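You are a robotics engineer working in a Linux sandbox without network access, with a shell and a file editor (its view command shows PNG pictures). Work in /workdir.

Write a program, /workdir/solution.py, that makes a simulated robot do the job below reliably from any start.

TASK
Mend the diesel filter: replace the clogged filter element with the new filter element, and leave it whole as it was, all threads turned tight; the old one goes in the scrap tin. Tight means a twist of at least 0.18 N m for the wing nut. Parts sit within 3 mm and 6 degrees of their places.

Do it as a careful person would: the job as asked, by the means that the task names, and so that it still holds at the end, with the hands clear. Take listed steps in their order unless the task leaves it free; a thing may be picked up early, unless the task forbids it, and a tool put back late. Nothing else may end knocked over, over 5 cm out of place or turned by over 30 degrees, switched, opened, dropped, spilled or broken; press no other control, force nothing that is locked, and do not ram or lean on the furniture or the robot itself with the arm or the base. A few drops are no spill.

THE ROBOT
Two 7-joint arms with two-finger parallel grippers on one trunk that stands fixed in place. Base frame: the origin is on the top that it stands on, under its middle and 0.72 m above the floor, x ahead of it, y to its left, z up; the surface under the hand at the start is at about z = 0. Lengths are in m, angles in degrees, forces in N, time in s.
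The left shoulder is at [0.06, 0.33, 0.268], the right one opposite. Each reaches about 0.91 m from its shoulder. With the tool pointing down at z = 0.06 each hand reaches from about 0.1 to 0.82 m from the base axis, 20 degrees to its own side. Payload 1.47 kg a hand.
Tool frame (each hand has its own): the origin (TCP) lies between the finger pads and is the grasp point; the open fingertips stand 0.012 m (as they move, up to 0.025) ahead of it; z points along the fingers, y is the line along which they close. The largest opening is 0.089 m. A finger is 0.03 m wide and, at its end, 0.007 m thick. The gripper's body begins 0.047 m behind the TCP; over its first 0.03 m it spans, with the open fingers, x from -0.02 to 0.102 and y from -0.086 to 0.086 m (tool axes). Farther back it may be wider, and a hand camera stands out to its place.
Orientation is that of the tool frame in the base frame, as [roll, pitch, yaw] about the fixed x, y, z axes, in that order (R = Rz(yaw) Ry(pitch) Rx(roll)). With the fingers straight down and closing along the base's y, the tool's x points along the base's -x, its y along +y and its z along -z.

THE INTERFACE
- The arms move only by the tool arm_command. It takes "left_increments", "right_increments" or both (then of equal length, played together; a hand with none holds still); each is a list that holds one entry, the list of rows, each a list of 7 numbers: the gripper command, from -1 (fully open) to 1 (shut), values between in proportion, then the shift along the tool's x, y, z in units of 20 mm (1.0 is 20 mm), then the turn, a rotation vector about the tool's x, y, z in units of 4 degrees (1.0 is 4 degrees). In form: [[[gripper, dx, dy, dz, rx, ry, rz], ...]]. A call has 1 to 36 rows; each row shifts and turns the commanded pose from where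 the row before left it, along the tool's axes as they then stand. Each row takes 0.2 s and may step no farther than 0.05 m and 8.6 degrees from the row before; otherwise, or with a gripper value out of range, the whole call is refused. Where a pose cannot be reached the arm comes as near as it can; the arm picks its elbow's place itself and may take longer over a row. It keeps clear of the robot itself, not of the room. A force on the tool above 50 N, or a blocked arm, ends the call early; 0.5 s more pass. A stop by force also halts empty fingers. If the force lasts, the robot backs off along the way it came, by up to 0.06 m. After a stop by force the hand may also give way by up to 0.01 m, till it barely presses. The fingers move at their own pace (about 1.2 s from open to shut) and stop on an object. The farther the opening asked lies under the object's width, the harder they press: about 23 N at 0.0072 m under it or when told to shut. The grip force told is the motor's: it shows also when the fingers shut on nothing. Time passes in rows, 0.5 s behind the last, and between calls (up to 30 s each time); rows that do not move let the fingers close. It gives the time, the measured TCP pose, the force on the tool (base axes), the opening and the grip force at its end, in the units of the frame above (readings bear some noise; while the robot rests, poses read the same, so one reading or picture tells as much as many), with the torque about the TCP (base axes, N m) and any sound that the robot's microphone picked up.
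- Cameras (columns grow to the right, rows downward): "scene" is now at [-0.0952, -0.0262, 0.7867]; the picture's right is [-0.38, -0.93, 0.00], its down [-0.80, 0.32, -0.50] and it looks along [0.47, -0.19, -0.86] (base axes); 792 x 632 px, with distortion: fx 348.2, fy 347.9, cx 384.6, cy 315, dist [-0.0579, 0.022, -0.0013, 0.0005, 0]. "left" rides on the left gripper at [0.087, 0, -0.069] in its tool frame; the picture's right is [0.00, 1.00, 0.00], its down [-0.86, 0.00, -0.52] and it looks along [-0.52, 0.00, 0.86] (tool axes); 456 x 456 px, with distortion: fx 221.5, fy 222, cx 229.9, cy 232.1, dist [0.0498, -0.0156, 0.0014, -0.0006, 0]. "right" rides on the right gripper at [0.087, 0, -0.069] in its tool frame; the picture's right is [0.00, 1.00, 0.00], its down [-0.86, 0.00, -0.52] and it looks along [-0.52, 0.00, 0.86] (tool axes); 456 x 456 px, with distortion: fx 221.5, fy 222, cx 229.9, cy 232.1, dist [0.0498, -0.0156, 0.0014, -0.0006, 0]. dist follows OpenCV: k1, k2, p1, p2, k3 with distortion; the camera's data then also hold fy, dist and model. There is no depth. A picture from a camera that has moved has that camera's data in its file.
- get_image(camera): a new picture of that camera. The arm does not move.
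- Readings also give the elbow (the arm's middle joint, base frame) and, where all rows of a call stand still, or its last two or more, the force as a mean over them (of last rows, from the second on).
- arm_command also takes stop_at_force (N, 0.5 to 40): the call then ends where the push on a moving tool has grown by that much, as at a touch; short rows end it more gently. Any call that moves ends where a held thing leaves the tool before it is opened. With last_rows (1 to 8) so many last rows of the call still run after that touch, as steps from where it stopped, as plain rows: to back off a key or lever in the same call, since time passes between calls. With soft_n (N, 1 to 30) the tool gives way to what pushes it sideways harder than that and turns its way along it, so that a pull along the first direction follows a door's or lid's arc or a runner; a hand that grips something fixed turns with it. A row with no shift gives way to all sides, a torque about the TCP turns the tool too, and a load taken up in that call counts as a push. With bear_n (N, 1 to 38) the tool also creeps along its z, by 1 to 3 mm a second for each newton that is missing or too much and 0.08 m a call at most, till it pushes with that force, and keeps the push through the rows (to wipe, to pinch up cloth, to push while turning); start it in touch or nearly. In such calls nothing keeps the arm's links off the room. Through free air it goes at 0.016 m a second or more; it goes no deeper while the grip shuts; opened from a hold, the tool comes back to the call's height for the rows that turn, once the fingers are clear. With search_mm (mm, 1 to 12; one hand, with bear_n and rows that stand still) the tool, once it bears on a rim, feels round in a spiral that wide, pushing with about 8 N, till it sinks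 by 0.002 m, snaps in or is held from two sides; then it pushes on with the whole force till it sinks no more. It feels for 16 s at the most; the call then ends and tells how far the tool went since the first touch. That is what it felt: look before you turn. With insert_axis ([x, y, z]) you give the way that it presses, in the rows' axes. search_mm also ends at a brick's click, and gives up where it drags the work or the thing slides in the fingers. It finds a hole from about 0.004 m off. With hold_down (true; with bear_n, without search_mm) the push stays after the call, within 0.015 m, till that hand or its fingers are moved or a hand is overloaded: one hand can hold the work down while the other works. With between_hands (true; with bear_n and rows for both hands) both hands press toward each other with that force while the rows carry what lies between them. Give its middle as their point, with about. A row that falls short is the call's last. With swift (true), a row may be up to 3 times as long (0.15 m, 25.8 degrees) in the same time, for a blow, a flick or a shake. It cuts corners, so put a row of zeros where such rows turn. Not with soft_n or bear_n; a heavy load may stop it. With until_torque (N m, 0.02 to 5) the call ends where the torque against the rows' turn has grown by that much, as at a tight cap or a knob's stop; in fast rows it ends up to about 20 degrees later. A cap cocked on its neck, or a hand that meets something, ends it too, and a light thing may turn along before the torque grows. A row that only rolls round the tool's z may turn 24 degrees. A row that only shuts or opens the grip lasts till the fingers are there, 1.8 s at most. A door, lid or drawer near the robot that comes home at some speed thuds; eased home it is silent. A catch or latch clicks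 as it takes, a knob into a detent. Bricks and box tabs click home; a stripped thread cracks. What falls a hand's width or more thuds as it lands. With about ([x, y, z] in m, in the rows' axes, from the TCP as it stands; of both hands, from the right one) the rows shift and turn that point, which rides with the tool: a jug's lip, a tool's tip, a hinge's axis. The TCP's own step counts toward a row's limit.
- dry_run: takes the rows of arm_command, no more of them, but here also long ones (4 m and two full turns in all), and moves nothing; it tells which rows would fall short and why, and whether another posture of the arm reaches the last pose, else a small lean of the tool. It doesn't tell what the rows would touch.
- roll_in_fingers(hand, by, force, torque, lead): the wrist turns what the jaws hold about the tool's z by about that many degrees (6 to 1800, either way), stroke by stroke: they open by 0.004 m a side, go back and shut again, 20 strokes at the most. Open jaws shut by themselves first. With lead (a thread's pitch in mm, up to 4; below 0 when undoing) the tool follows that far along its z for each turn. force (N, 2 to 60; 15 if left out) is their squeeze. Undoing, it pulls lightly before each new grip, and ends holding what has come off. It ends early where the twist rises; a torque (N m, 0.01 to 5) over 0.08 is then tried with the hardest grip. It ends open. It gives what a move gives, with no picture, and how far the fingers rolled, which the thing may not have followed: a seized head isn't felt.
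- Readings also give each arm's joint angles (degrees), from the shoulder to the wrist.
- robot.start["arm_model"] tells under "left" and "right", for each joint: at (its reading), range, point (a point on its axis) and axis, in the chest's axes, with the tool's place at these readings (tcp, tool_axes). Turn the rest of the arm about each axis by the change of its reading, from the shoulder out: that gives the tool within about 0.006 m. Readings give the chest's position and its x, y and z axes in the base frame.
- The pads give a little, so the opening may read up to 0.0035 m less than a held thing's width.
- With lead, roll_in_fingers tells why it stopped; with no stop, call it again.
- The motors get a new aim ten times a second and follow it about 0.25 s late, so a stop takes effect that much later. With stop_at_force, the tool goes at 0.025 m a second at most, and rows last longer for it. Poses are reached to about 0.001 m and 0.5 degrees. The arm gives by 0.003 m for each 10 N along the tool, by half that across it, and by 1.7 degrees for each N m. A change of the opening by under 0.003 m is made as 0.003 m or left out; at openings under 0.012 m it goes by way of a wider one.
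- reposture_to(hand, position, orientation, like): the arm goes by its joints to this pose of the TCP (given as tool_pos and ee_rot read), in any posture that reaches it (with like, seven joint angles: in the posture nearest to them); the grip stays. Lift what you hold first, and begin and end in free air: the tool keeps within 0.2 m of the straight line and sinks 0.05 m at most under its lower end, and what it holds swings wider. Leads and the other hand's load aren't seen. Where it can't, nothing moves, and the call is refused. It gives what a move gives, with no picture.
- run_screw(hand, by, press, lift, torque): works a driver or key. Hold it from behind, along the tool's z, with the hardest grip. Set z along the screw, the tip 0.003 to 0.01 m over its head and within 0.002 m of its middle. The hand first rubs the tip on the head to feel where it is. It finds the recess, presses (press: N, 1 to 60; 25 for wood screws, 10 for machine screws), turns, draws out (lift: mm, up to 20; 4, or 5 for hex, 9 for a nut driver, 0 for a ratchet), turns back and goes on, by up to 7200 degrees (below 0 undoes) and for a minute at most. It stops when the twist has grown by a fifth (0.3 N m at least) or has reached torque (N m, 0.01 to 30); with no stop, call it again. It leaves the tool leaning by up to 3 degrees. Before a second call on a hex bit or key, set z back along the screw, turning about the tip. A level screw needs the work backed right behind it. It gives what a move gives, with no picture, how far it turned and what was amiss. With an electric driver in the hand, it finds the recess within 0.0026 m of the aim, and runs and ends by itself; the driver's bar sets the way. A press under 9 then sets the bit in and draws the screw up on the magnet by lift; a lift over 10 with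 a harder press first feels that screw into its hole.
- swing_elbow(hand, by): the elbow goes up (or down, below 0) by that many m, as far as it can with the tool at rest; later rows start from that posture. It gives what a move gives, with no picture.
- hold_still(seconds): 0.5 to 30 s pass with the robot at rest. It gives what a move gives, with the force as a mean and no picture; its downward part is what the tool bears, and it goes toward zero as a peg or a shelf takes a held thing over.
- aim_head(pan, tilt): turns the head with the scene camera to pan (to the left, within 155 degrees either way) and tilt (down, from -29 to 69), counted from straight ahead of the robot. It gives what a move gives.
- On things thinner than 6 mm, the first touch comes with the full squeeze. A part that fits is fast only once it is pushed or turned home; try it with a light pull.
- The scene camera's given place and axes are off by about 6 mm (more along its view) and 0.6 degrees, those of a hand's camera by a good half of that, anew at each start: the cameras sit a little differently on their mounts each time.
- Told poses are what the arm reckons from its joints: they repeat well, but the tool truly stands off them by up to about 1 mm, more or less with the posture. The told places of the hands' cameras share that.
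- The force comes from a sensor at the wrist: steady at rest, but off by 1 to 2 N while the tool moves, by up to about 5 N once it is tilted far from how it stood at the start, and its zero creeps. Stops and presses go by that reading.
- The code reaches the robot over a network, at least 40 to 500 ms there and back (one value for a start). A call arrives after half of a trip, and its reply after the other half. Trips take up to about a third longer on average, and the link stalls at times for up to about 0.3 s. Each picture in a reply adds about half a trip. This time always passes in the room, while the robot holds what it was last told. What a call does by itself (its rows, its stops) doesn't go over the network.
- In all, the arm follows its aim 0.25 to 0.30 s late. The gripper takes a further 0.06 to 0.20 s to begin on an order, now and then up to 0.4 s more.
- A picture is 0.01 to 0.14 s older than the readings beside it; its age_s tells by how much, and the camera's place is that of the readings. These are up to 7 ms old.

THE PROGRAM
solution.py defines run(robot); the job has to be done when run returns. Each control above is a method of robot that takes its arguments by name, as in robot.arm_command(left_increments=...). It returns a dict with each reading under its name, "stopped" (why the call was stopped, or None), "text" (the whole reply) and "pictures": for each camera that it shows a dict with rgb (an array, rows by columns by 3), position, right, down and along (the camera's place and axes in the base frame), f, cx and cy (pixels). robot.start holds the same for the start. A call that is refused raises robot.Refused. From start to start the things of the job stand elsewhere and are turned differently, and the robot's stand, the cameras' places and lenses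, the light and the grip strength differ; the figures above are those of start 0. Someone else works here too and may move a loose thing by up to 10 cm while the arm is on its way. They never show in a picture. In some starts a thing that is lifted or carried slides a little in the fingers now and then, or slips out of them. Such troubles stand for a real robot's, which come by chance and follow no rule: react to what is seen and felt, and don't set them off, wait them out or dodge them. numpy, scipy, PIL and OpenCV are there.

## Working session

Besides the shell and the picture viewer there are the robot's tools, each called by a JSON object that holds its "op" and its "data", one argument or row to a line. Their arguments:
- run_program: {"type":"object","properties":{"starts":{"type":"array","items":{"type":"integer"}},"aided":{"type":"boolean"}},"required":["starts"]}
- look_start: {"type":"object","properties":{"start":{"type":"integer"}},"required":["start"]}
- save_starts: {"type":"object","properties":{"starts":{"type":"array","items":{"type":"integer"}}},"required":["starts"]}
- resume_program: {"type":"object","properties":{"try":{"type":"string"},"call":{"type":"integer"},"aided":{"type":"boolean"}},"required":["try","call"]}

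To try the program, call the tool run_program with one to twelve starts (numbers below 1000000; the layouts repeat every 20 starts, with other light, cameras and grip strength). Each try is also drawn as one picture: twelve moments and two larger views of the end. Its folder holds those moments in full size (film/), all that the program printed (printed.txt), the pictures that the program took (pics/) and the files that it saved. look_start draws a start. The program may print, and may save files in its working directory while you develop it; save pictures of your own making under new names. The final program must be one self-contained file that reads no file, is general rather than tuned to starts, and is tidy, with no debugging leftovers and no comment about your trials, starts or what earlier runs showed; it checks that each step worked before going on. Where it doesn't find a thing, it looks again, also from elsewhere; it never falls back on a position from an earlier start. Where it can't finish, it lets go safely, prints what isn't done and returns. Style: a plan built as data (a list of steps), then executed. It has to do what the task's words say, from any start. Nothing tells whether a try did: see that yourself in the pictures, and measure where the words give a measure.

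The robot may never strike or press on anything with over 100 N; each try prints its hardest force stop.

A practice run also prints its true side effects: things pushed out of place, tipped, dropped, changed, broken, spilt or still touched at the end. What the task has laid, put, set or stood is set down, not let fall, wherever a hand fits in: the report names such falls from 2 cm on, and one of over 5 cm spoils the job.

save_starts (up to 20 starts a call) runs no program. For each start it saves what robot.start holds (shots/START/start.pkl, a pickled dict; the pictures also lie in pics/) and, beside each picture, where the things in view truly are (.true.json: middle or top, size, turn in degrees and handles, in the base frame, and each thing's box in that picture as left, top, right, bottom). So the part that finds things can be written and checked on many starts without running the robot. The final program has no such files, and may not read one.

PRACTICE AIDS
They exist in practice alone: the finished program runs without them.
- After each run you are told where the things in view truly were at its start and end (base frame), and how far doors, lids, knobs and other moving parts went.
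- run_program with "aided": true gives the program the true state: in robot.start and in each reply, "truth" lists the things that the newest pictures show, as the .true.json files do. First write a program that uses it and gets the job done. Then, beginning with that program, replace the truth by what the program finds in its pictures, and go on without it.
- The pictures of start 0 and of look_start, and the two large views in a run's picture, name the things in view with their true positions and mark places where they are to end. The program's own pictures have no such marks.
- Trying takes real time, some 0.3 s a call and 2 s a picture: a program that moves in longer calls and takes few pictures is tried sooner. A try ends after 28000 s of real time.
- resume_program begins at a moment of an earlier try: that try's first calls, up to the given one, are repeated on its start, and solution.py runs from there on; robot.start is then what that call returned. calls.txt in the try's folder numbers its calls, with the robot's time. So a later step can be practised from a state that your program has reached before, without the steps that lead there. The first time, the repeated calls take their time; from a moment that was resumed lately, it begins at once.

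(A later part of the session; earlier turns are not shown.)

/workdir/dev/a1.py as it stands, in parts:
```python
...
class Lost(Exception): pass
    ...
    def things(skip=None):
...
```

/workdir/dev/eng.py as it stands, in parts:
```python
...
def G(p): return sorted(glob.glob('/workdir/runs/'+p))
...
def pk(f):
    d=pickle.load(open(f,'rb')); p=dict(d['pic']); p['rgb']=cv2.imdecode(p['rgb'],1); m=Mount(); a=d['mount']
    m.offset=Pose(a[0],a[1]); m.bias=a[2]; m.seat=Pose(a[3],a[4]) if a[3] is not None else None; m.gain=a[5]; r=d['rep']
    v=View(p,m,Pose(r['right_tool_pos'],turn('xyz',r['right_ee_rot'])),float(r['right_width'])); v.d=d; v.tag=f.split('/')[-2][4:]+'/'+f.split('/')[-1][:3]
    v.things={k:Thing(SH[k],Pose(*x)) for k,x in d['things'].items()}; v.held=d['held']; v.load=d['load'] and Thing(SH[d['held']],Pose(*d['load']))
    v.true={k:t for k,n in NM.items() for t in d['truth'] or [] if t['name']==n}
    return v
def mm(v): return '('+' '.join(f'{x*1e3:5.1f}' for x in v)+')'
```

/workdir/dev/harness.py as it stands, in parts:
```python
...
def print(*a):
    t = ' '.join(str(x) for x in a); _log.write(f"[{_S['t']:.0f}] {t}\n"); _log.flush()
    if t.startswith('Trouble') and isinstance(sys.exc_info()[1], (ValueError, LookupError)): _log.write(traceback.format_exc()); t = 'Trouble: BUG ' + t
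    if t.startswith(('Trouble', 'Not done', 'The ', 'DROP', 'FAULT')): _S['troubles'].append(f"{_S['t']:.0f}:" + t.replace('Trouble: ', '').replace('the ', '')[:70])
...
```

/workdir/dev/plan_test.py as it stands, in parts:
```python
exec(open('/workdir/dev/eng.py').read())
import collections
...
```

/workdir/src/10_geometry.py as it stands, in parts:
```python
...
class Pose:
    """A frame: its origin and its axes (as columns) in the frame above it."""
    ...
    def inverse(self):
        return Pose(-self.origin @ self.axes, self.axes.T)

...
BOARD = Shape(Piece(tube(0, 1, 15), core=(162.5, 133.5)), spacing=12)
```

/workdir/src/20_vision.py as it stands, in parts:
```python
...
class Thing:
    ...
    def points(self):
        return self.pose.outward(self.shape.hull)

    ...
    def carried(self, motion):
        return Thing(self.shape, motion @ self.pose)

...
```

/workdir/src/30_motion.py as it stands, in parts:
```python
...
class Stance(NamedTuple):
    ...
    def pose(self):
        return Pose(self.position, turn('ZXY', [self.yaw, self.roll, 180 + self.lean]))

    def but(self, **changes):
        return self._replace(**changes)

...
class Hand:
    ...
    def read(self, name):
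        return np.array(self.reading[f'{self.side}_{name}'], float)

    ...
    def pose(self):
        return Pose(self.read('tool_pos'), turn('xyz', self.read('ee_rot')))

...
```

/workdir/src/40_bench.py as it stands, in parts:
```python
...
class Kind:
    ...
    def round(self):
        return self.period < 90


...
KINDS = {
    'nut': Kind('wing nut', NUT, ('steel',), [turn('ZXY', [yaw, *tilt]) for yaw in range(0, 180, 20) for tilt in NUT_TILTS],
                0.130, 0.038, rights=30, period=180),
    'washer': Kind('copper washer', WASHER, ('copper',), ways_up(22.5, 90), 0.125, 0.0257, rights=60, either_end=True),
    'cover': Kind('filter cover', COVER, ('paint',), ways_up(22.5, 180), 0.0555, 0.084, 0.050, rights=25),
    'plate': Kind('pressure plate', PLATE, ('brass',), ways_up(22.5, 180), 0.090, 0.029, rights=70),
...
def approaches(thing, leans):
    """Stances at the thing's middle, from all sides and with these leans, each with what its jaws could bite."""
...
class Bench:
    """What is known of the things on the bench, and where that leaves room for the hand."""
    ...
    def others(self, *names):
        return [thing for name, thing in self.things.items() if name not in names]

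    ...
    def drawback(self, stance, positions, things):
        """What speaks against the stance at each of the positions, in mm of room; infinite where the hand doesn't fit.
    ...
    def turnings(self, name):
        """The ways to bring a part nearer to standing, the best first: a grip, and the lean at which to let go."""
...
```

```bash
cd /workdir && cat > dev/t_e.py <<'E'
exec(open('/workdir/dev/eng.py').read())
for n in (28,31,34):
    v=pk(G(f'028_start188/{n:03d}_*.pk')[0]); b=Bench(); b.things=v.things; b.board=Thing(BOARD,Pose(*v.d['board']))
    t=b.things['nut']; print(n, mm(t.middle))
    for r in (30,36,42,48):
      KINDS['nut']=replace(KINDS['nut'],rights=r); print(' rights',r)
      for g,l in islice(b.turnings('nut'),2):
        load=t.carried(g.pose.inverse()); print('  ',mm(g.position),round(g.yaw),g.lean,l,round(g.opening*1e3), 'after tilt',round(load.carried(g.but(lean=l).pose).pose.tilt))
E
python3 dev/t_e.py; cat dev/plan_test.py; grep -h "grasp nut.* l-\?[1-9]\|set_down nut.* l-\?[1-9]" runs/02[0-9]*/log.txt | cut -c1-100 | head -40
```

```text
28 (440.8 102.9  23.6)
 rights 30
   (447.3 105.6  43.8) -157 0 0 38 after tilt 98
   (450.6 107.0  43.5) -157 -10 5 38 after tilt 98
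 rights 36
   (447.3 105.6  43.8) -157 0 0 38 after tilt 98
   (450.6 107.0  43.5) -157 -10 5 38 after tilt 98
 rights 42
   (447.3 105.6  43.8) -157 0 0 38 after tilt 98
   (450.6 107.0  43.5) -157 -10 5 38 after tilt 98
 rights 48
   (447.3 105.6  43.8) -157 0 0 38 after tilt 98
   (450.6 107.0  43.5) -157 -10 5 38 after tilt 98
31 (447.5 114.8  23.6)
 rights 30
   (453.7 117.9  43.8) -153 0 0 38 after tilt 98
   (456.9 119.6  43.5) -153 -10 5 38 after tilt 98
 rights 36
   (453.7 117.9  43.8) -153 0 0 38 after tilt 98
   (456.9 119.6  43.5) -153 -10 5 38 after tilt 98
 rights 42
   (453.7 117.9  43.8) -153 0 0 38 after tilt 98
   (456.9 119.6  43.5) -153 -10 5 38 after tilt 98
 rights 48
   (453.7 117.9  43.8) -153 0 0 38 after tilt 98
   (456.9 119.6  43.5) -153 -10 5 38 after tilt 98
34 (446.7 114.5  23.7)
 rights 30
   (453.2 117.3  43.9) -156 0 0 38 after tilt 98
   (456.4 118.8  43.6) -156 -10 5 38 after tilt 98
 rights 36
   (453.2 117.3  43.9) -156 0 0 38 after tilt 98
   (456.4 118.8  43.6) -156 -10 5 38 after tilt 98
 rights 42
   (453.2 117.3  43.9) -156 0 0 38 after tilt 98
   (456.4 118.8  43.6) -156 -10 5 38 after tilt 98
 rights 48
   (453.2 117.3  43.9) -156 0 0 38 after tilt 98
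   (456.4 118.8  43.6) -156 -10 5 38 after tilt 98
exec(open('/workdir/dev/eng.py').read())
import collections
from multiprocessing import Pool
C=pickle.load(open('/workdir/dev/cases.pkl','rb'))+pickle.load(open('/workdir/dev/drops.pkl','rb'))
def bench(c):
    b=Bench(); b.things={k:Thing(SH[k],Pose(*x)) for k,x in c[2].items()}; b.board=Thing(BOARD,Pose(*c[3])); t=b.things[c[1]]
    if KINDS[c[1]].either_end and t.pose.tilt>90: t=centred(t.shape,t.middle,t.pose.axes@turn('x',180))
    b.things[c[1]]=b.levelled(c[1],t) if t.pose.tilt<UPRIGHT else t
    return b
def one(c):
    b=bench(c); name=c[1]; t=b.things[name]; t0=time.time(); F=at(b.stud_top,0)
    if length(t.middle[:2]-SHOULDER)>.72 or t.middle[0]<.08: r='far'
    elif (t.pose.tilt<UPRIGHT or b.on_stud(t)) and best_first(b.plain_grips(name,t)): r='plain'
    else:
        T=b.turnings(name); r='nogrip'; seen=set()
        for g,lean in T:
            r='noland'
            if len(seen)>12: break
            if (g.yaw,g.lean) in seen: continue
            seen.add((g.yaw,g.lean)); load=t.carried(g.pose.inverse())
            if next(b.on_board(name,load,g.but(lean=lean)),None): r='turn' if min(load.carried(g.but(lean=lean).pose).pose.tilt,999 if not KINDS[name].either_end else 180-load.carried(g.but(lean=lean).pose).pose.tilt)<=KINDS[name].rights else 'move'; break
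    return r,name,c[0],mm(t.middle-F),round(t.pose.tilt),'tin' if b.in_tin(t) else '',round(time.time()-t0,1)
if __name__=='__main__':
    sel=[c for c in C if len(sys.argv)<2 or c[0] in sys.argv[1:] or c[1] in sys.argv[1:]]
    with Pool(2) as p: R=p.map(one,sel,4)
    pickle.dump(R,open('/workdir/dev/plan_res.pkl','wb'))
    for n in SH:
        if any(r[1]==n for r in R): print(n,dict(collections.Counter(r[0] for r in R if r[1]==n)),'t max',max(r[-1] for r in R if r[1]==n))
    if os.environ.get('V'):
        for r in sorted(R):
            if r[0][:2]=='no': print(*r[:-1])
[537]  grasp nut (451.0 130.5 42.8) y-110 l-20 w58
[560]  set_down nut (237.6 89.5 43.2) y-135 l50 w58
```

```bash
cd /workdir && cat > dev/t_e.py <<'E'
exec(open('/workdir/dev/eng.py').read())
for n in (28,57):
    v=pk(G(f'028_start188/{n:03d}_*.pk')[0]); b=Bench(); b.things=v.things; b.board=Thing(BOARD,Pose(*v.d['board']))
    t=b.things['nut']; print(n, mm(t.middle), t.pose.axes.round(2).tolist(), 'minz',t.points[:,2].min())
    for st,costs,pos,op in approaches(t,range(-40,61,20)):
        if len(costs): 
            d=np.array([b.drawback(st.but(opening=o),p[None],b.others('nut'))[0] for p,o in zip(pos,op)])
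            print('  yaw',round(st.yaw),'lean',st.lean,'n',len(costs),'min cost %.1f'%costs.min(),'room',np.isfinite(d).sum(), 'axis.y %.2f'%(t.pose.axes[:,2]@st.pose.axes[:,1])) if abs(t.pose.axes[:,2]@st.pose.axes[:,1])<.55 else 0
E
python3 dev/t_e.py
```

```text
28 (440.8 102.9  23.6) [[0.89, 0.24, -0.39], [0.41, -0.05, 0.91], [0.2, -0.97, -0.14]] minz 0.014929432266097206
  yaw -262 lean -20 n 1 min cost 26.6 room 0 axis.y 0.26
  yaw -262 lean 0 n 6 min cost 18.2 room 0 axis.y 0.26
  yaw -247 lean -20 n 1 min cost 20.1 room 0 axis.y -0.00
  yaw -247 lean 0 n 8 min cost 17.5 room 0 axis.y -0.00
  yaw -247 lean 20 n 1 min cost 22.0 room 0 axis.y -0.00
  yaw -247 lean 40 n 1 min cost 25.0 room 0 axis.y -0.00
  yaw -247 lean 60 n 1 min cost 28.8 room 0 axis.y -0.00
  yaw -232 lean 0 n 5 min cost 15.5 room 0 axis.y -0.26
  yaw -232 lean 20 n 1 min cost 22.7 room 0 axis.y -0.26
  yaw -217 lean -40 n 4 min cost 16.3 room 0 axis.y -0.50
  yaw -217 lean -20 n 1 min cost 22.9 room 1 axis.y -0.50
  yaw -217 lean 0 n 9 min cost 5.9 room 0 axis.y -0.50
  yaw -217 lean 20 n 5 min cost 18.5 room 0 axis.y -0.50
  yaw -217 lean 40 n 3 min cost 22.7 room 0 axis.y -0.50
  yaw -217 lean 60 n 1 min cost 23.9 room 0 axis.y -0.50
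  yaw -97 lean 0 n 2 min cost 19.1 room 0 axis.y -0.50
  yaw -97 lean 20 n 1 min cost 29.3 room 0 axis.y -0.50
  yaw -97 lean 40 n 1 min cost 28.5 room 0 axis.y -0.50
  yaw -82 lean 0 n 6 min cost 18.2 room 0 axis.y -0.26
  yaw -82 lean 20 n 1 min cost 26.6 room 0 axis.y -0.26
  yaw -67 lean -40 n 1 min cost 25.0 room 0 axis.y 0.00
  yaw -67 lean -20 n 1 min cost 22.0 room 0 axis.y 0.00
  yaw -67 lean 0 n 8 min cost 17.5 room 0 axis.y 0.00
  yaw -67 lean 20 n 1 min cost 20.1 room 0 axis.y 0.00
  yaw -52 lean -20 n 1 min cost 22.7 room 0 axis.y 0.26
  yaw -52 lean 0 n 5 min cost 15.5 room 0 axis.y 0.26
  yaw -52 lean 60 n 1 min cost 30.6 room 0 axis.y 0.26
  yaw -37 lean -40 n 3 min cost 22.7 room 0 axis.y 0.50
  yaw -37 lean -20 n 5 min cost 18.5 room 0 axis.y 0.50
  yaw -37 lean 0 n 9 min cost 5.9 room 0 axis.y 0.50
  yaw -37 lean 20 n 1 min cost 22.9 room 0 axis.y 0.50
  yaw -37 lean 40 n 4 min cost 16.3 room 0 axis.y 0.50
  yaw -37 lean 60 n 3 min cost 28.6 room 0 axis.y 0.50
57 (449.9 123.7  24.0) [[0.97, -0.23, 0.08], [-0.1, -0.08, 0.99], [-0.22, -0.97, -0.1]] minz 0.014803703833331763
  yaw -260 lean -20 n 1 min cost 28.8 room 0 axis.y -0.26
  yaw -260 lean 0 n 6 min cost 17.7 room 0 axis.y -0.26
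  yaw -260 lean 20 n 1 min cost 26.7 room 0 axis.y -0.26
  yaw -245 lean -40 n 1 min cost 30.8 room 0 axis.y -0.50
  yaw -245 lean -20 n 2 min cost 21.6 room 0 axis.y -0.50
  yaw -245 lean 0 n 6 min cost 17.2 room 0 axis.y -0.50
  yaw -245 lean 60 n 2 min cost 23.2 room 0 axis.y -0.50
  yaw -125 lean -40 n 3 min cost 25.8 room 3 axis.y -0.50
  yaw -125 lean -20 n 3 min cost 20.6 room 3 axis.y -0.50
  yaw -125 lean 0 n 9 min cost 6.8 room 6 axis.y -0.50
  yaw -125 lean 40 n 4 min cost 16.5 room 0 axis.y -0.50
  yaw -125 lean 60 n 4 min cost 15.6 room 0 axis.y -0.50
  yaw -110 lean -20 n 1 min cost 23.6 room 1 axis.y -0.26
  yaw -110 lean 0 n 5 min cost 15.5 room 1 axis.y -0.26
  yaw -110 lean 60 n 2 min cost 32.2 room 0 axis.y -0.26
  yaw -95 lean -40 n 1 min cost 26.6 room 1 axis.y 0.00
  yaw -95 lean -20 n 1 min cost 23.4 room 0 axis.y 0.00
  yaw -95 lean 0 n 8 min cost 17.4 room 0 axis.y 0.00
  yaw -95 lean 20 n 1 min cost 22.0 room 0 axis.y 0.00
  yaw -80 lean -20 n 1 min cost 26.7 room 0 axis.y 0.26
  yaw -80 lean 0 n 6 min cost 17.7 room 0 axis.y 0.26
  yaw -80 lean 20 n 1 min cost 28.8 room 0 axis.y 0.26
  yaw -65 lean 0 n 6 min cost 17.2 room 0 axis.y 0.50
  yaw -65 lean 20 n 2 min cost 21.6 room 0 axis.y 0.50
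  yaw -65 lean 40 n 1 min cost 30.8 room 1 axis.y 0.50
```

```bash
cd /workdir && grep -v "reckon\|dry \|twist\|thread" runs/028_start194/log.txt | cut -c1-190 | sed -n 25,150p
```

```text
[146]  grasp nut (350.1 92.0 183.0) y-90 l0 w20
[162]   sighted p22 True body e=0.62 c=-0.25 x=634 at (350.1 92.0 84.0) tilt 0 | true d=(0.1 1.0 0.0) tilt 0
[162]   sighted p22 True nut e=0.57 c=-0.08 x=432 at (350.1 91.9 156.8) tilt 0 | true d=(0.1 0.9 -0.2) tilt 0
[167]     felt -0.0 (0.4 0.3 -0.5) [-0.2  0.1 -0.2] [-0.5  0.2  0.8]
[168]   grasped nut (350.1 92.0 183.0) y-89 l0 w0 w 0.004
[279]  set_down nut (452.1 112.7 53.0) y-135 l0 w20
[288]   #150 stopped in row 11 (right hand): TOUCH [0.4528, 0.1126, 0.0531] [0.0, 0.7, 0.7] w 0.004
[288]     felt 12.1 (0.4 0.1 0.0) [ 0.02 -0.07 -0.15] [0.  0.7 0.7]
[291]   sighted p23 True nut e=0.66 c=-0.26 x=449 at (452.7 112.6 26.8) tilt 0 | true d=(-0.3 0.6 -0.2) tilt 0
[291] STEP clear_washer call 154 cpu 50
[291]  grasp washer (350.1 92.0 165.7) y0 l0 w46
[300]   sighted p24 True body e=0.66 c=-0.26 x=904 at (350.2 92.5 84.0) tilt 0 | true d=(0.2 1.5 0.0) tilt 0
[300]   sighted p24 True washer e=0.69 c=0.45 x=263 at (350.1 92.3 142.5) tilt 0 | true d=(0.1 1.3 -0.5) tilt 0
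[304]     felt -0.0 (0.4 -0.1 0.3) [ 0.1  -0.    0.05] [-0.1  0.5  0.6]
[306]   grasped washer (350.2 92.5 165.7) y-0 l0 w0 w 0.03
[307]  set_down washer (447.2 47.4 40.7) y-225 l0 w46
[319]   #167 stopped in row 10 (right hand): TOUCH [0.4473, 0.0473, 0.0412] [0.2, 0.3, 0.4] w 0.03
[319]     felt 12.5 (0.4 0.0 0.0) [ 0.09  0.14 -0.07] [0.2 0.3 0.4]
[321]   sighted p25 True washer e=0.60 c=0.67 x=309 at (446.8 47.8 17.5) tilt 0 | true d=(-0.2 0.8 -0.5) tilt 0
[321] STEP clear_cover call 171 cpu 53
[321]  grasp cover (350.2 92.5 154.5) y0 l0 w40
[332]   sighted p26 True body e=0.65 c=-0.26 x=907 at (349.9 92.5 84.0) tilt 0 | true d=(-0.1 1.5 0.0) tilt 0
[332]   sighted p26 True cover e=0.59 c=0.55 x=1138 at (349.8 92.4 105.0) tilt 0 | true d=(-0.2 1.4 -1.0) tilt 0
[337]     felt -0.0 (0.4 0.5 0.3) [-0.1  -0.1   0.04] [0.  0.5 0.1]
[338]   grasped cover (350.0 92.5 154.5) y-0 l0 w0 w 0.0241
[343]  set_down cover (428.7 -42.5 99.0) y0 l0 w40
[350]   #184 stopped in row 10 (right hand): TOUCH [0.4286, -0.0424, 0.0987] [-0.2, 0.3, -1.6] w 0.0241
[350]     felt 11.7 (-0.3 0.0 0.0) [-0.11  0.03 -0.02] [-0.2  0.3 -1.6]
[353]   sighted p27 True cover e=0.63 c=0.34 x=1150 at (428.6 -42.1 49.5) tilt 0 | true d=(0.6 0.9 -0.5) tilt 0
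[353] STEP clear_plate call 188 cpu 55
[353]  grasp plate (350.0 92.5 134.0) y0 l0 w36
[358]   sighted p28 True body e=0.69 c=-0.19 x=1388 at (350.2 92.2 84.0) tilt 0 | true d=(0.2 1.2 0.0) tilt 0
[358]   sighted p28 True plate e=0.77 c=0.73 x=396 at (350.2 92.0 112.0) tilt 0 | true d=(0.2 1.0 0.0) tilt 0
[364]     felt -0.0 (-0.2 0.1 0.7) [-0.    0.1   0.17] [0.  0.4 0.4]
[366]   grasped plate (350.3 92.1 134.0) y-0 l0 w0 w 0.02
[369]  set_down plate (258.7 4.8 44.0) y-45 l0 w36
[370] DROP plate 1 6
[372]   #200 heard: thud [0.2885, 0.0335, 0.1967] [0.1, 0.3, 0.0] w 0.0501
[376] Trouble: the pressure plate has slipped out of the hand
[386]   regrouped; truth {'plate': ([0.245, 0.001, 0.022], 180)}
[397]   inspect p31 False (289.3 34.0 196.9) plate e=0.24 c=0.55 x=743 at (257.7 2.6 32.7) tilt 67 | true d=(12.7 1.6 10.7) tilt 180
[419]   places plate ['(242.0 2.0)', '(350.3 92.1)', '(250.0 -304.0)', '(434.0 -302.0)'] [0.245, 0.001, 0.022]
[434]   inspect p38 True (242.0 2.0 14.3) plate e=0.85 c=0.49 x=798 at (245.6 2.2 22.6) tilt 177 | true d=(0.6 1.2 0.6) tilt 180
[434]  grasp plate (235.8 1.3 44.4) y5 l-40 w54
[448]   sighted p39 False plate e=0.58 c=-0.79 x=386 at (247.5 2.5 22.5) tilt 177 | true d=(2.5 1.5 0.5) tilt 180
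[448] Trouble: the pressure plate is not where it was
[457]   REPOSTURE [ -4.9  -7.8  51.  102.    6.2  83.4 -45. ] (350.2 17.1 350.0) y-90 l0 w89
[459]    ->  [ 46.1  -5.1   3.6 102.6   0.5  82.4 -40.5]
[459]   regrouped; truth {'plate': ([0.245, 0.001, 0.022], 180)}
[470]   inspect p42 True (245.6 2.2 22.6) plate e=0.86 c=0.39 x=803 at (245.6 2.3 22.7) tilt 178 | true d=(0.6 1.3 0.7) tilt 180
[470]  grasp plate (235.7 1.2 44.3) y7 l-40 w54
[485]   sighted p43 False plate e=0.65 c=-0.78 x=385 at (246.4 2.2 22.3) tilt 178 | true d=(1.4 1.2 0.3) tilt 180
[485] Trouble: the pressure plate is not where it was
[494]   regrouped; truth {'plate': ([0.245, 0.001, 0.022], 180)}
[505]   inspect p46 True (245.6 2.3 22.4) plate e=0.85 c=0.59 x=804 at (245.5 2.1 23.0) tilt 177 | true d=(0.5 1.1 1.0) tilt 180
[505]  grasp plate (235.6 0.8 44.4) y8 l-40 w54
[520]   sighted p47 False plate e=0.64 c=-0.80 x=385 at (246.8 2.3 22.4) tilt 177 | true d=(1.8 1.3 0.4) tilt 180
[520] Trouble: the pressure plate is not where it was
[529]   REPOSTURE [ -1.4  -8.   47.7 102.6   5.9  82.6 -44.9] (350.2 17.1 350.0) y-90 l0 w89
[531]    ->  [ 48.1  -4.9   1.9 102.4   0.3  82.7 -40.3]
[531]   regrouped; truth {'plate': ([0.245, 0.001, 0.022], 180)}
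[542]   inspect p50 True (245.5 2.1 22.5) plate e=0.84 c=0.57 x=803 at (245.5 2.2 22.6) tilt 177 | true d=(0.5 1.2 0.6) tilt 180
[542]  grasp plate (235.7 0.8 44.2) y8 l-40 w54
[554]   sighted p51 False plate e=0.67 c=-0.76 x=386 at (246.9 2.2 22.3) tilt 177 | true d=(1.9 1.2 0.3) tilt 180
[554] Trouble: the pressure plate is not where it was
[564]   regrouped; truth {'plate': ([0.245, 0.001, 0.022], 180)}
[575]   inspect p54 True (245.5 2.2 22.3) plate e=0.86 c=0.55 x=809 at (245.8 2.4 22.1) tilt 177 | true d=(0.8 1.4 0.1) tilt 180
[575]  grasp plate (235.9 3.3 43.9) y-6 l-40 w54
[587]   sighted p55 True plate e=0.56 c=-0.56 x=384 at (247.9 2.2 22.0) tilt 177 | true d=(2.9 1.2 0.0) tilt 180
[591]     felt 0.0 (0.5 -0.1 -0.6) [0.09 0.09 0.07] [ 0.4  0.8 -0.9]
[591]   sighted p56 True plate e=0.50 c=0.42 x=376 at (257.5 1.8 22.1) tilt 177 | true d=(12.5 0.8 0.1) tilt 180
[591] Trouble: the fingers did not get round the pressure plate
[600]   REPOSTURE [ -1.8  -7.7  48.  102.4   5.9  82.8 -44.6] (350.2 17.1 350.0) y-90 l0 w89
[602]    ->  [ 47.   -5.1   2.9 102.5   0.4  82.5 -40.2]
[602]   regrouped; truth {'plate': ([0.245, 0.001, 0.022], 180)}
[614]   inspect p59 True (257.5 1.8 22.1) plate e=0.87 c=0.56 x=846 at (245.5 2.0 22.7) tilt 177 | true d=(0.5 1.0 0.7) tilt 180
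[614]  grasp plate (235.9 -0.9 44.3) y17 l-40 w54
[624]   sighted p60 True plate e=0.61 c=-0.65 x=387 at (246.8 2.3 22.3) tilt 177 | true d=(1.8 1.3 0.3) tilt 180
[629]     felt 0.0 (-0.6 0.0 0.2) [ 0.11 -0.05  0.11] [-0.1  0.6 -0.9]
[629]   sighted p61 True plate e=0.60 c=0.30 x=378 at (253.4 6.0 22.4) tilt 177 | true d=(8.4 5.0 0.4) tilt 180
[629] Trouble: the fingers did not get round the pressure plate
[639]   regrouped; truth {'plate': ([0.245, 0.001, 0.022], 180)}
[650]   inspect p64 True (253.4 6.0 22.4) plate e=0.82 c=0.67 x=835 at (245.5 1.9 22.5) tilt 177 | true d=(0.5 0.9 0.5) tilt 180
[650]  grasp plate (249.1 -6.2 43.0) y-65 l40 w54
[664]   sighted p65 True plate e=0.84 c=0.53 x=547 at (245.5 2.0 22.6) tilt 177 | true d=(0.5 1.0 0.6) tilt 180
[668]     felt -0.0 (0.3 0.2 0.2) [0.16 0.19 0.13] [-0.2  0.7 -0.8]
[668]   sighted p66 True plate e=0.78 c=0.87 x=614 at (245.5 2.3 22.7) tilt 177 | true d=(0.5 1.3 0.7) tilt 180
[671]   grasped plate (247.3 -6.6 43.0) y-77 l40 w0 w 0.0436
[672]  set_down plate (241.3 4.8 48.4) y0 l-40 w54
[683]   #407 stopped in row 11 (right hand): TOUCH [0.2419, 0.0038, 0.0468] [0.4, 0.9, -0.6] w 0.0436
[683]     felt 10.4 (0.6 -0.9 0.0) [0.16 0.08 0.02] [ 0.4  0.9 -0.6]
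[704]   inspect p69 True (259.9 5.0 36.2) plate e=0.84 c=0.82 x=742 at (279.4 0.2 23.3) tilt 177 | true d=(0.4 1.2 1.3) tilt 180
[704]  grasp plate (280.9 -5.3 43.8) y-73 l50 w54
[720]   sighted p70 True plate e=0.77 c=0.39 x=575 at (279.7 0.2 22.4) tilt 177 | true d=(0.7 1.2 0.4) tilt 180
[724]     felt -0.0 (0.1 0.2 0.5) [-0.03  0.12 -0.04] [-0.2  0.6 -0.7]
[724]   sighted p71 True plate e=0.68 c=0.44 x=685 at (279.6 0.1 22.7) tilt 177 | true d=(0.6 1.1 0.7) tilt 180
[726]   grasped plate (280.9 -5.4 43.8) y-75 l50 w0 w 0.0436
[728]  set_down plate (227.8 16.9 45.2) y0 l-30 w54
[738]   #439 stopped in row 11 (right hand): TOUCH [0.2288, 0.0168, 0.0441] [0.6, 0.5, -1.4] w 0.0416
[738]     felt 10.9 (1.0 -0.1 0.0) [-0.15  0.08 -0.07] [ 0.6  0.5 -1.4]
[749]   REPOSTURE [ 12.2  -5.7  35.6 102.    3.4  82.9 -42.5] (350.2 17.1 350.0) y-90 l0 w89
[751]    ->  [ 47.2  -4.8   2.8 102.2   0.2  82.8 -39.9]
[762]   inspect p74 True (247.8 17.0 35.9) plate e=0.85 c=0.68 x=745 at (267.2 17.6 23.0) tilt 178 | true d=(0.2 0.6 1.0) tilt 180
[762]  grasp plate (257.7 14.5 44.4) y18 l-40 w54
[776]   sighted p75 True plate e=0.66 c=-0.54 x=387 at (268.1 17.6 22.4) tilt 178 | true d=(1.1 0.6 0.4) tilt 180
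[780]     felt 0.0 (0.8 -0.5 0.3) [-0.04 -0.12  0.14] [ 0.4  0.6 -0.9]
[780]   sighted p76 True plate e=0.61 c=0.28 x=392 at (271.8 19.0 22.5) tilt 178 | true d=(4.8 2.0 0.5) tilt 180
[783]   grasped plate (258.7 14.5 44.4) y18 l-40 w0 w 0.0439
[784]  set_down plate (408.5 -130.9 37.6) y-45 l75 w54
[794]   #474 stopped in row 7 (right hand): TOUCH [0.4089, -0.1322, 0.0463] [0.2, 1.5, -0.1] w 0.0439
[794]     felt 20.7 (0.3 -1.1 0.0) [-0.57 -0.19  0.05] [ 0.2  1.5 -0.1]
[796]   #475 stopped in row 3 (right hand): TOUCH [0.4091, -0.1316, 0.0458] [-0.3, 1.1, 0.2] w 0.0439
[796]     felt 20.2 (0.5 -0.5 0.0) [-0.64 -0.41  0.07] [-0.3  1.1  0.2]
[816]   inspect p79 True (391.5 -113.9 37.9) plate e=0.73 c=0.69 x=1038 at (406.2 -130.8 22.7) tilt 3 | true d=(0.2 1.2 0.7) tilt 0
[816] STEP scrap_old call 493 cpu 159
[838]   inspect p82 True (298.1 -91.1 32.6) tin e=0.68 c=0.20 x=3084 at (298.2 -90.9 32.9) tilt 2 | true d=(0.2 1.1 -0.1) tilt 0
[838]  grasp old (350.3 92.2 110.0) y0 l0 w68
[851]   sighted p83 True body e=0.67 c=-0.18 x=1448 at (350.2 92.5 84.0) tilt 0 | true d=(0.2 1.5 0.0) tilt 0
[851]   sighted p83 True old e=0.63 c=0.60 x=435 at (349.9 92.4 70.0) tilt 0 | true d=(-0.1 1.4 0.0) tilt 0
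[858]     felt -0.0 (0.2 -0.5 -0.5) [-0.4  -0.    0.03] [ 0.2  0.6 -0.8]
[860]   grasped old (350.2 92.4 110.0) y0 l0 w0 w 0.052
[868]   #517 heard: thud | stopped in row 5 (right hand): the held thing left the tool [0.3194, -0.0158, 0.2435] [0.0, 0.7, -0.2] w 0.022
[868] Trouble: the part has slipped out of the hand
[879]   REPOSTURE [  3.8  -6.8  43.2 102.2   4.7  83.1 -43.9] (350.2 17.1 350.0) y-90 l0 w89
[881]    ->  [ 46.5  -4.9   3.5 102.2   0.2  82.9 -40.3]
[881]   regrouped; truth {'old': ([0.077, 0.043, 0.026], 90)}
```

```bash
cd /workdir && grep -v "reckon\|dry \|twist\|thread" runs/028_start194/log.txt | cut -c1-190 | sed -n 151,200p; echo; grep -v "reckon\|dry \|twist\|thread" runs/028_start195/log.txt | cut -c1-190 | grep -A32 "DROP"
```

```text
[895]   inspect p86 True (298.6 -90.8 32.6) tin e=0.68 c=0.27 x=3136 at (300.1 -101.3 32.9) tilt 3 | true d=(0.1 0.7 -0.1) tilt 0
[911]   inspect p89 False (319.4 -15.8 243.4) old e=0.29 c=-0.85 x=979 at (322.7 -9.7 36.9) tilt 79 | true d=(245.7 -52.7 10.9) tilt 90
[938]   REPOSTURE [-35.6 -41.3  60.5 101.1  35.7 100.2  24.7] (290.2 17.1 380.0) y-180 l0 w89
[941]    ->  [ 53.9 -11.    2.1 103.7   0.6  87.5  55.9]
[941]   places old ['(94.0 48.0)', '(350.2 92.4)', '(302.0 -44.0)', '(300.0 -148.0)', '(384.0 -148.0)', '(514.0 -134.0)'] [0.077, 0.043, 0.026]
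[951]   inspect p96 True (94.0 48.0 39.5) old e=0.49 c=0.83 x=1136 at (76.1 42.9 24.6) tilt 90 | true d=(-0.9 -0.1 -1.4) tilt 90
[951]  grasp old (100.4 44.6 52.0) y-176 l0 w82
[963]   sighted p97 True old e=0.61 c=0.47 x=515 at (74.7 43.7 24.7) tilt 90 | true d=(-2.3 0.7 -1.3) tilt 90
[967]     felt -0.0 (-0.2 0.0 0.4) [ 0.11 -0.09 -0.05] [ 0.4  1.  -0.5]
[967]   sighted p98 True old e=0.53 c=0.41 x=561 at (73.7 43.4 24.7) tilt 90 | true d=(-3.3 0.4 -1.3) tilt 90
[970]   grasped old (99.0 45.6 52.0) y-175 l0 w0 w 0.0699
[978] FAULT tin
[978]   sighted p99 False tin e=0.17 c=-0.89 x=1081 at (348.4 -58.6 32.7) tilt 0 | true d=(48.4 43.4 -0.3) tilt 0
[978] Trouble: the scrap tin is not where it was
[994]   inspect p102 False (350.6 -61.3 32.7) tin e=0.30 c=-0.06 x=2688 at (314.1 -97.4 44.6) tilt 18 | true d=(14.1 4.6 11.6) tilt 0
[1016]   places tin ['(300.2 -97.9)', '(305.2 -102.9)', '(350.2 77.1)'] [0.3, -0.102, 0.033]
[1025]   inspect p109 True (300.2 -97.9 32.5) tin e=0.71 c=0.31 x=2834 at (300.0 -101.3 32.6) tilt 3 | true d=(-0.0 0.7 -0.4) tilt 0
[1025]  set_down old (262.1 22.8 68.3) y-90 l0 w82
[1037]   #621 stopped in row 9 (right hand): TOUCH [0.2622, 0.0227, 0.0707] [0.4, 1.0, -0.5] w 0.0699
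[1037]     felt 14.4 (0.1 -0.2 0.0) [-0.06 -0.15 -0.25] [ 0.4  1.  -0.5]
[1053]   inspect p112 True (262.1 -1.5 40.9) old e=0.55 c=0.63 x=1239 at (262.5 1.9 41.0) tilt 90 | true d=(0.5 0.9 0.0) tilt 90
[1053]   regrouped; truth {}
[1070]   inspect p115 True (300.0 -101.3 32.6) tin e=0.75 c=0.15 x=3080 at (300.2 -101.4 33.2) tilt 0 | true d=(0.2 0.6 0.2) tilt 0
[1070]  grasp old (262.5 1.9 51.1) y-90 l0 w82
[1081]   sighted p116 True old e=0.52 c=0.86 x=538 at (261.8 1.6 40.9) tilt 90 | true d=(-0.2 0.6 -0.1) tilt 90
[1086]     felt 0.0 (0.0 0.4 -0.5) [-0.1   0.1  -0.09] [ 0.   0.5 -0.1]
[1086]   sighted p117 True old e=0.44 c=0.80 x=600 at (262.0 1.2 41.0) tilt 90 | true d=(0.0 0.2 0.0) tilt 90
[1089]   grasped old (261.9 1.6 51.1) y-90 l0 w0 w 0.0699
[1099]   sighted p118 True tin e=0.62 c=0.03 x=866 at (301.1 -101.6 32.5) tilt 0 | true d=(1.1 0.4 -0.5) tilt 0
[1099]  set_down old (301.1 -101.7 54.2) y-176 l0 w82
[1105]   #669 stopped in row 3 (right hand): TOUCH [0.3016, -0.1012, 0.0709] [0.3, 1.2, -0.2] w 0.0699
[1105]     felt 28.7 (0.4 0.3 0.0) [ 0.15 -0.05 -0.15] [ 0.3  1.2 -0.2]
[1106]   #670 stopped in row 2 (right hand): TOUCH [0.3017, -0.1011, 0.0709] [0.1, 1.0, 0.0] w 0.0699
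[1106]     felt 28.7 (0.5 0.4 0.0) [ 0.15 -0.05 -0.15] [0.1 1.  0. ]
[1106] Trouble: something is in the way of the clogged filter element
[1114]   REPOSTURE [ -6.8  -8.5  52.4 102.3   6.9  83.1 -45.4] (350.2 17.1 350.0) y-90 l0 w0
[1116]    ->  [ 4.800e+01 -5.000e+00  2.000e+00  1.025e+02  1.000e-01  8.250e+01
 -3.980e+01]
[1116]  set_down old (262.1 -1.5 51.2) y-225 l0 w82
[1124]   #679 stopped in row 4 (right hand): TOUCH [0.262, -0.0011, 0.0669] [0.1, 1.2, -0.3] w 0.0699
[1124]     felt 27.7 (0.3 0.3 0.0) [ 0.11 -0.01  0.12] [ 0.1  1.2 -0.3]
[1125]   #680 stopped in row 2 (right hand): TOUCH [0.262, -0.0011, 0.0669] [0.0, 1.0, -0.2] w 0.0699
[1125]     felt 27.7 (0.3 0.3 0.0) [ 0.11 -0.01  0.12] [ 0.   1.  -0.2]
[1125] Trouble: something is in the way of the clogged filter element
[1134]  set_down old (262.1 -1.5 51.2) y-225 l-0 w82
[1142]   #688 stopped in row 4 (right hand): TOUCH [0.262, -0.0006, 0.067] [0.2, 0.8, -0.3] w 0.0699
[1142]     felt 27.8 (0.0 0.5 0.0) [0.03 0.09 0.16] [ 0.2  0.8 -0.3]
[1143]   #689 stopped in row 2 (right hand): TOUCH [0.2621, -0.0004, 0.067] [0.2, 0.8, 0.0] w 0.0699
[1143]     felt 27.8 (0.1 0.7 0.0) [0.03 0.09 0.16] [0.2 0.8 0. ]
[1143] Trouble: something is in the way of the clogged filter element

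[452] DROP old 7 9
[455]   #262 heard: thud [0.1765, -0.092, 0.2421] [-0.1, 0.3, -0.3] w 0.0821
[459] Trouble: the clogged filter element has slipped out of the hand
[470]   regrouped; truth {'old': ([0.203, -0.069, 0.062], 40)}
[482]   inspect p44 True (177.6 -91.9 32.6) tin e=0.59 c=0.22 x=3108 at (177.5 -92.0 32.6) tilt 1 | true d=(-0.5 0.0 -0.4) tilt 0
[497]   inspect p47 True (176.6 -91.7 242.4) old e=0.55 c=0.86 x=1417 at (202.9 -68.9 62.2) tilt 41 | true d=(-0.1 0.1 0.2) tilt 40
[497] STEP fit_new call 295 cpu 80
[497]  grasp new (387.8 -129.7 90.0) y0 l0 w68
[510]   sighted p48 True new e=0.75 c=0.40 x=749 at (388.3 -129.3 50.0) tilt 0 | true d=(0.3 0.7 -0.0) tilt 0
[514]     felt -0.0 (0.1 -0.1 0.2) [-0.   0.1  0.1] [-0.3  0.9 -0.3]
[514]   sighted p49 True new e=0.69 c=0.42 x=830 at (388.3 -129.2 50.1) tilt 0 | true d=(0.3 0.8 0.1) tilt 0
[517]   grasped new (388.3 -129.3 90.0) y-0 l0 w0 w 0.0515
[523]   sighted p50 True body e=0.69 c=0.02 x=1203 at (299.4 91.5 84.0) tilt 0 | true d=(-0.6 0.5 0.0) tilt 0
[526]   line_up p50 (0.0 0.0) load (0.4 0.1 75.0) firm/slid e 0.68 0.69 slid-firm (1.3 0.0 -0.6) tilt 1 true off stud (0.0 1.0) aim-meas (-0.7 -0.4 0.1)
[536]   #312 stopped in row 10 (right hand): TOUCH [0.3007, 0.0922, 0.1103] [-0.1, 0.5, 0.4] w 0.0515
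[542]   sighted p51 True body e=0.74 c=-0.02 x=1332 at (299.1 91.7 84.0) tilt 0 | true d=(-0.9 0.7 0.0) tilt 0
[542]   sighted p51 True new e=0.78 c=0.55 x=425 at (299.2 91.7 70.2) tilt 1 | true d=(-0.8 -0.3 0.2) tilt 0
[542]   slide_on True
[542] STEP fit_plate call 318 cpu 82
[542]  grasp plate (391.1 4.2 44.0) y-180 l0 w36
[552]   sighted p52 True plate e=0.64 c=0.50 x=547 at (390.2 4.2 22.0) tilt 0 | true d=(-1.8 0.2 -0.0) tilt 0
[556]     felt -0.0 (-0.2 0.2 -0.8) [-0.  -0.1 -0.2] [ 0.5  0.6 -0.2]
[556]   sighted p53 True plate e=0.66 c=0.41 x=487 at (389.7 4.1 21.9) tilt 0 | true d=(-2.3 0.1 -0.1) tilt 0
[558]   grasped plate (390.2 4.2 44.0) y-180 l0 w0 w 0.0196
[566]   sighted p54 True body e=0.74 c=-0.10 x=1299 at (299.3 91.5 84.0) tilt 0 | true d=(-0.7 0.5 0.0) tilt 0
[569]   line_up p54 (0.0 0.0) load (0.2 0.1 29.0) firm/slid e 0.75 0.77 slid-firm (0.3 0.0 -0.2) tilt 1 true off stud (-1.0 1.0) aim-meas (0.3 -0.5 -0.2)
[574]   #334 stopped in row 26 (right hand): TOUCH [0.2999, 0.0918, 0.1335] [0.0, 0.5, 0.1] w 0.0196
[581]   sighted p55 True body e=0.76 c=-0.12 x=1312 at (299.3 91.9 84.0) tilt 0 | true d=(-0.7 0.9 -0.0) tilt 0
[581]   sighted p55 True plate e=0.80 c=0.49 x=370 at (299.2 91.9 111.0) tilt 1 | true d=(0.2 -0.1 -1.0) tilt 0
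[581]   slide_on True
[581] STEP fit_cover call 340 cpu 85
[581]  grasp cover (318.8 -55.3 99.0) y0 l0 w40
[586]   sighted p56 True cover e=0.61 c=0.14 x=1184 at (318.6 -55.5 49.5) tilt 0 | true d=(-0.4 -0.5 -0.5) tilt 0
```

```bash
cd /workdir && grep -v "reckon\|dry \|twist\|thread" runs/028_start181/log.txt | cut -c1-190 | grep -A22 "DROP"; grep -h "inspect" runs/028_start181/log.txt | grep "nut e=0.[45]" | cut -c1-170 | head -20
```

```text
[334] DROP nut 0 17
[339] Trouble: the wing nut has slipped out of the hand
[349]   regrouped; truth {'nut': ([0.3, 0.141, 0.164], 0)}
[360]   inspect p34 True (317.5 145.0 206.1) nut e=0.64 c=-0.04 x=617 at (300.6 140.6 165.1) tilt 0 | true d=(0.6 -0.4 1.1) tilt 0
[360]  grasp nut (300.6 140.6 191.4) y-2 l0 w20
[379]   REPOSTURE [  12.1   19.    62.8   83.6  -16.8   87.6 -103.2] (300.6 140.6 350.0) y-2 l0 w20
[381]    ->  [  60.2   10.9    3.2   83.5   -0.7   85.9 -114.3]
[383]   sighted p35 True body e=0.65 c=-0.24 x=722 at (300.1 140.8 84.0) tilt 0 | true d=(0.1 -0.2 -0.0) tilt 0
[383]   sighted p35 True nut e=0.62 c=-0.14 x=438 at (299.1 141.0 165.1) tilt 0 | true d=(-0.9 -0.0 1.1) tilt 0
[387]     felt 0.0 (-0.1 0.1 -0.4) [0.21 0.19 0.03] [ 0.1 -0.2  0.2]
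[388]   grasped nut (300.1 140.8 191.4) y-2 l0 w0 w 0.0041
[396]  set_down nut (198.4 138.2 53.0) y0 l0 w20
[402]   #228 stopped in row 10 (right hand): TOUCH [0.1985, 0.1386, 0.0539] [0.3, 0.1, 0.4] w 0.0041
[402]     felt 12.9 (-0.2 0.4 0.0) [ 0.01 -0.1  -0.14] [0.3 0.1 0.4]
[404]   sighted p36 True nut e=0.56 c=0.03 x=431 at (198.8 138.5 26.8) tilt 0 | true d=(-0.2 0.5 -0.2) tilt 0
[404] STEP clear_washer call 232 cpu 72
[404]  grasp washer (300.1 140.8 165.7) y0 l0 w46
[411]   sighted p37 True body e=0.66 c=-0.22 x=879 at (299.7 140.9 84.0) tilt 0 | true d=(-0.3 -0.1 0.0) tilt 0
[411]   sighted p37 True washer e=0.70 c=0.26 x=255 at (299.8 140.9 142.5) tilt 0 | true d=(-0.2 -0.1 -0.5) tilt 0
[415]     felt 0.0 (-0.2 -0.3 -0.3) [-0.1  -0.1   0.24] [-0.1 -0.2  0.1]
[416]   grasped washer (299.7 140.9 165.7) y-0 l0 w0 w 0.03
[418]  set_down washer (203.4 192.9 40.7) y0 l0 w46
[424]   #245 stopped in row 10 (right hand): TOUCH [0.2035, 0.1932, 0.0406] [-0.1, 0.0, 0.7] w 0.03
[971]   inspect p104 False (234.0 96.0 18.6) nut e=0.50 c=0.15 x=732 at (236.2 96.1 22.6) tilt 117 | true d=(0.2 0.1 -0.4) tilt 119
[1010]   inspect p110 False (198.0 -20.0 18.6) nut e=0.41 c=0.02 x=213 at (213.4 -1.4 22.6) tilt 107 | true d=(-22.6 -97.4 -0.4) tilt 119
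[1198]   inspect p140 False (234.0 96.0 18.6) nut e=0.49 c=0.14 x=733 at (236.0 96.1 23.2) tilt 117 | true d=(-0.0 0.1 0.2) tilt 119
[1248]   inspect p146 False (198.0 -18.0 18.6) nut e=0.42 c=0.09 x=226 at (213.5 -1.9 23.0) tilt 106 | true d=(-22.5 -97.9 0.0) tilt 119
[1438]   inspect p173 False (234.0 96.0 18.6) nut e=0.50 c=0.11 x=731 at (236.5 96.0 22.6) tilt 117 | true d=(0.5 0.0 -0.4) tilt 119
[1673]   inspect p209 False (234.0 96.0 18.6) nut e=0.49 c=0.11 x=730 at (236.4 96.0 22.6) tilt 116 | true d=(0.4 0.0 -0.4) tilt 119
[1737]   inspect p218 False (194.0 -102.0 18.6) nut e=0.53 c=0.07 x=131 at (179.9 -95.4 -2.9) tilt 26 | true d=(-56.1 -191.4 -25.9) tilt 119
[1918]   inspect p245 False (234.0 96.0 18.6) nut e=0.49 c=0.14 x=732 at (236.2 96.2 22.8) tilt 116 | true d=(0.2 0.2 -0.2) tilt 119
[1965]   inspect p251 False (198.0 -20.0 18.6) nut e=0.43 c=0.05 x=251 at (214.5 -8.3 21.2) tilt 104 | true d=(-21.5 -104.3 -1.8) tilt 119
[2152]   inspect p281 False (234.0 96.0 18.6) nut e=0.49 c=0.13 x=732 at (236.4 96.1 22.6) tilt 116 | true d=(0.4 0.1 -0.4) tilt 119
[2371]   inspect p317 False (234.0 96.0 18.6) nut e=0.49 c=0.13 x=731 at (236.4 95.9 22.1) tilt 117 | true d=(0.4 -0.1 -0.9) tilt 119
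[2593]   inspect p353 False (234.0 96.0 18.6) nut e=0.49 c=0.13 x=733 at (236.1 96.0 23.1) tilt 116 | true d=(0.1 0.0 0.1) tilt 119
[2854]   inspect p389 False (234.0 96.0 18.6) nut e=0.50 c=0.10 x=739 at (236.0 96.1 23.1) tilt 117 | true d=(0.0 0.1 0.1) tilt 119
[2919]   inspect p398 False (192.0 -102.0 18.6) nut e=0.44 c=0.08 x=131 at (167.3 -95.8 4.1) tilt 27 | true d=(-68.7 -191.8 -18.9) tilt 119
```

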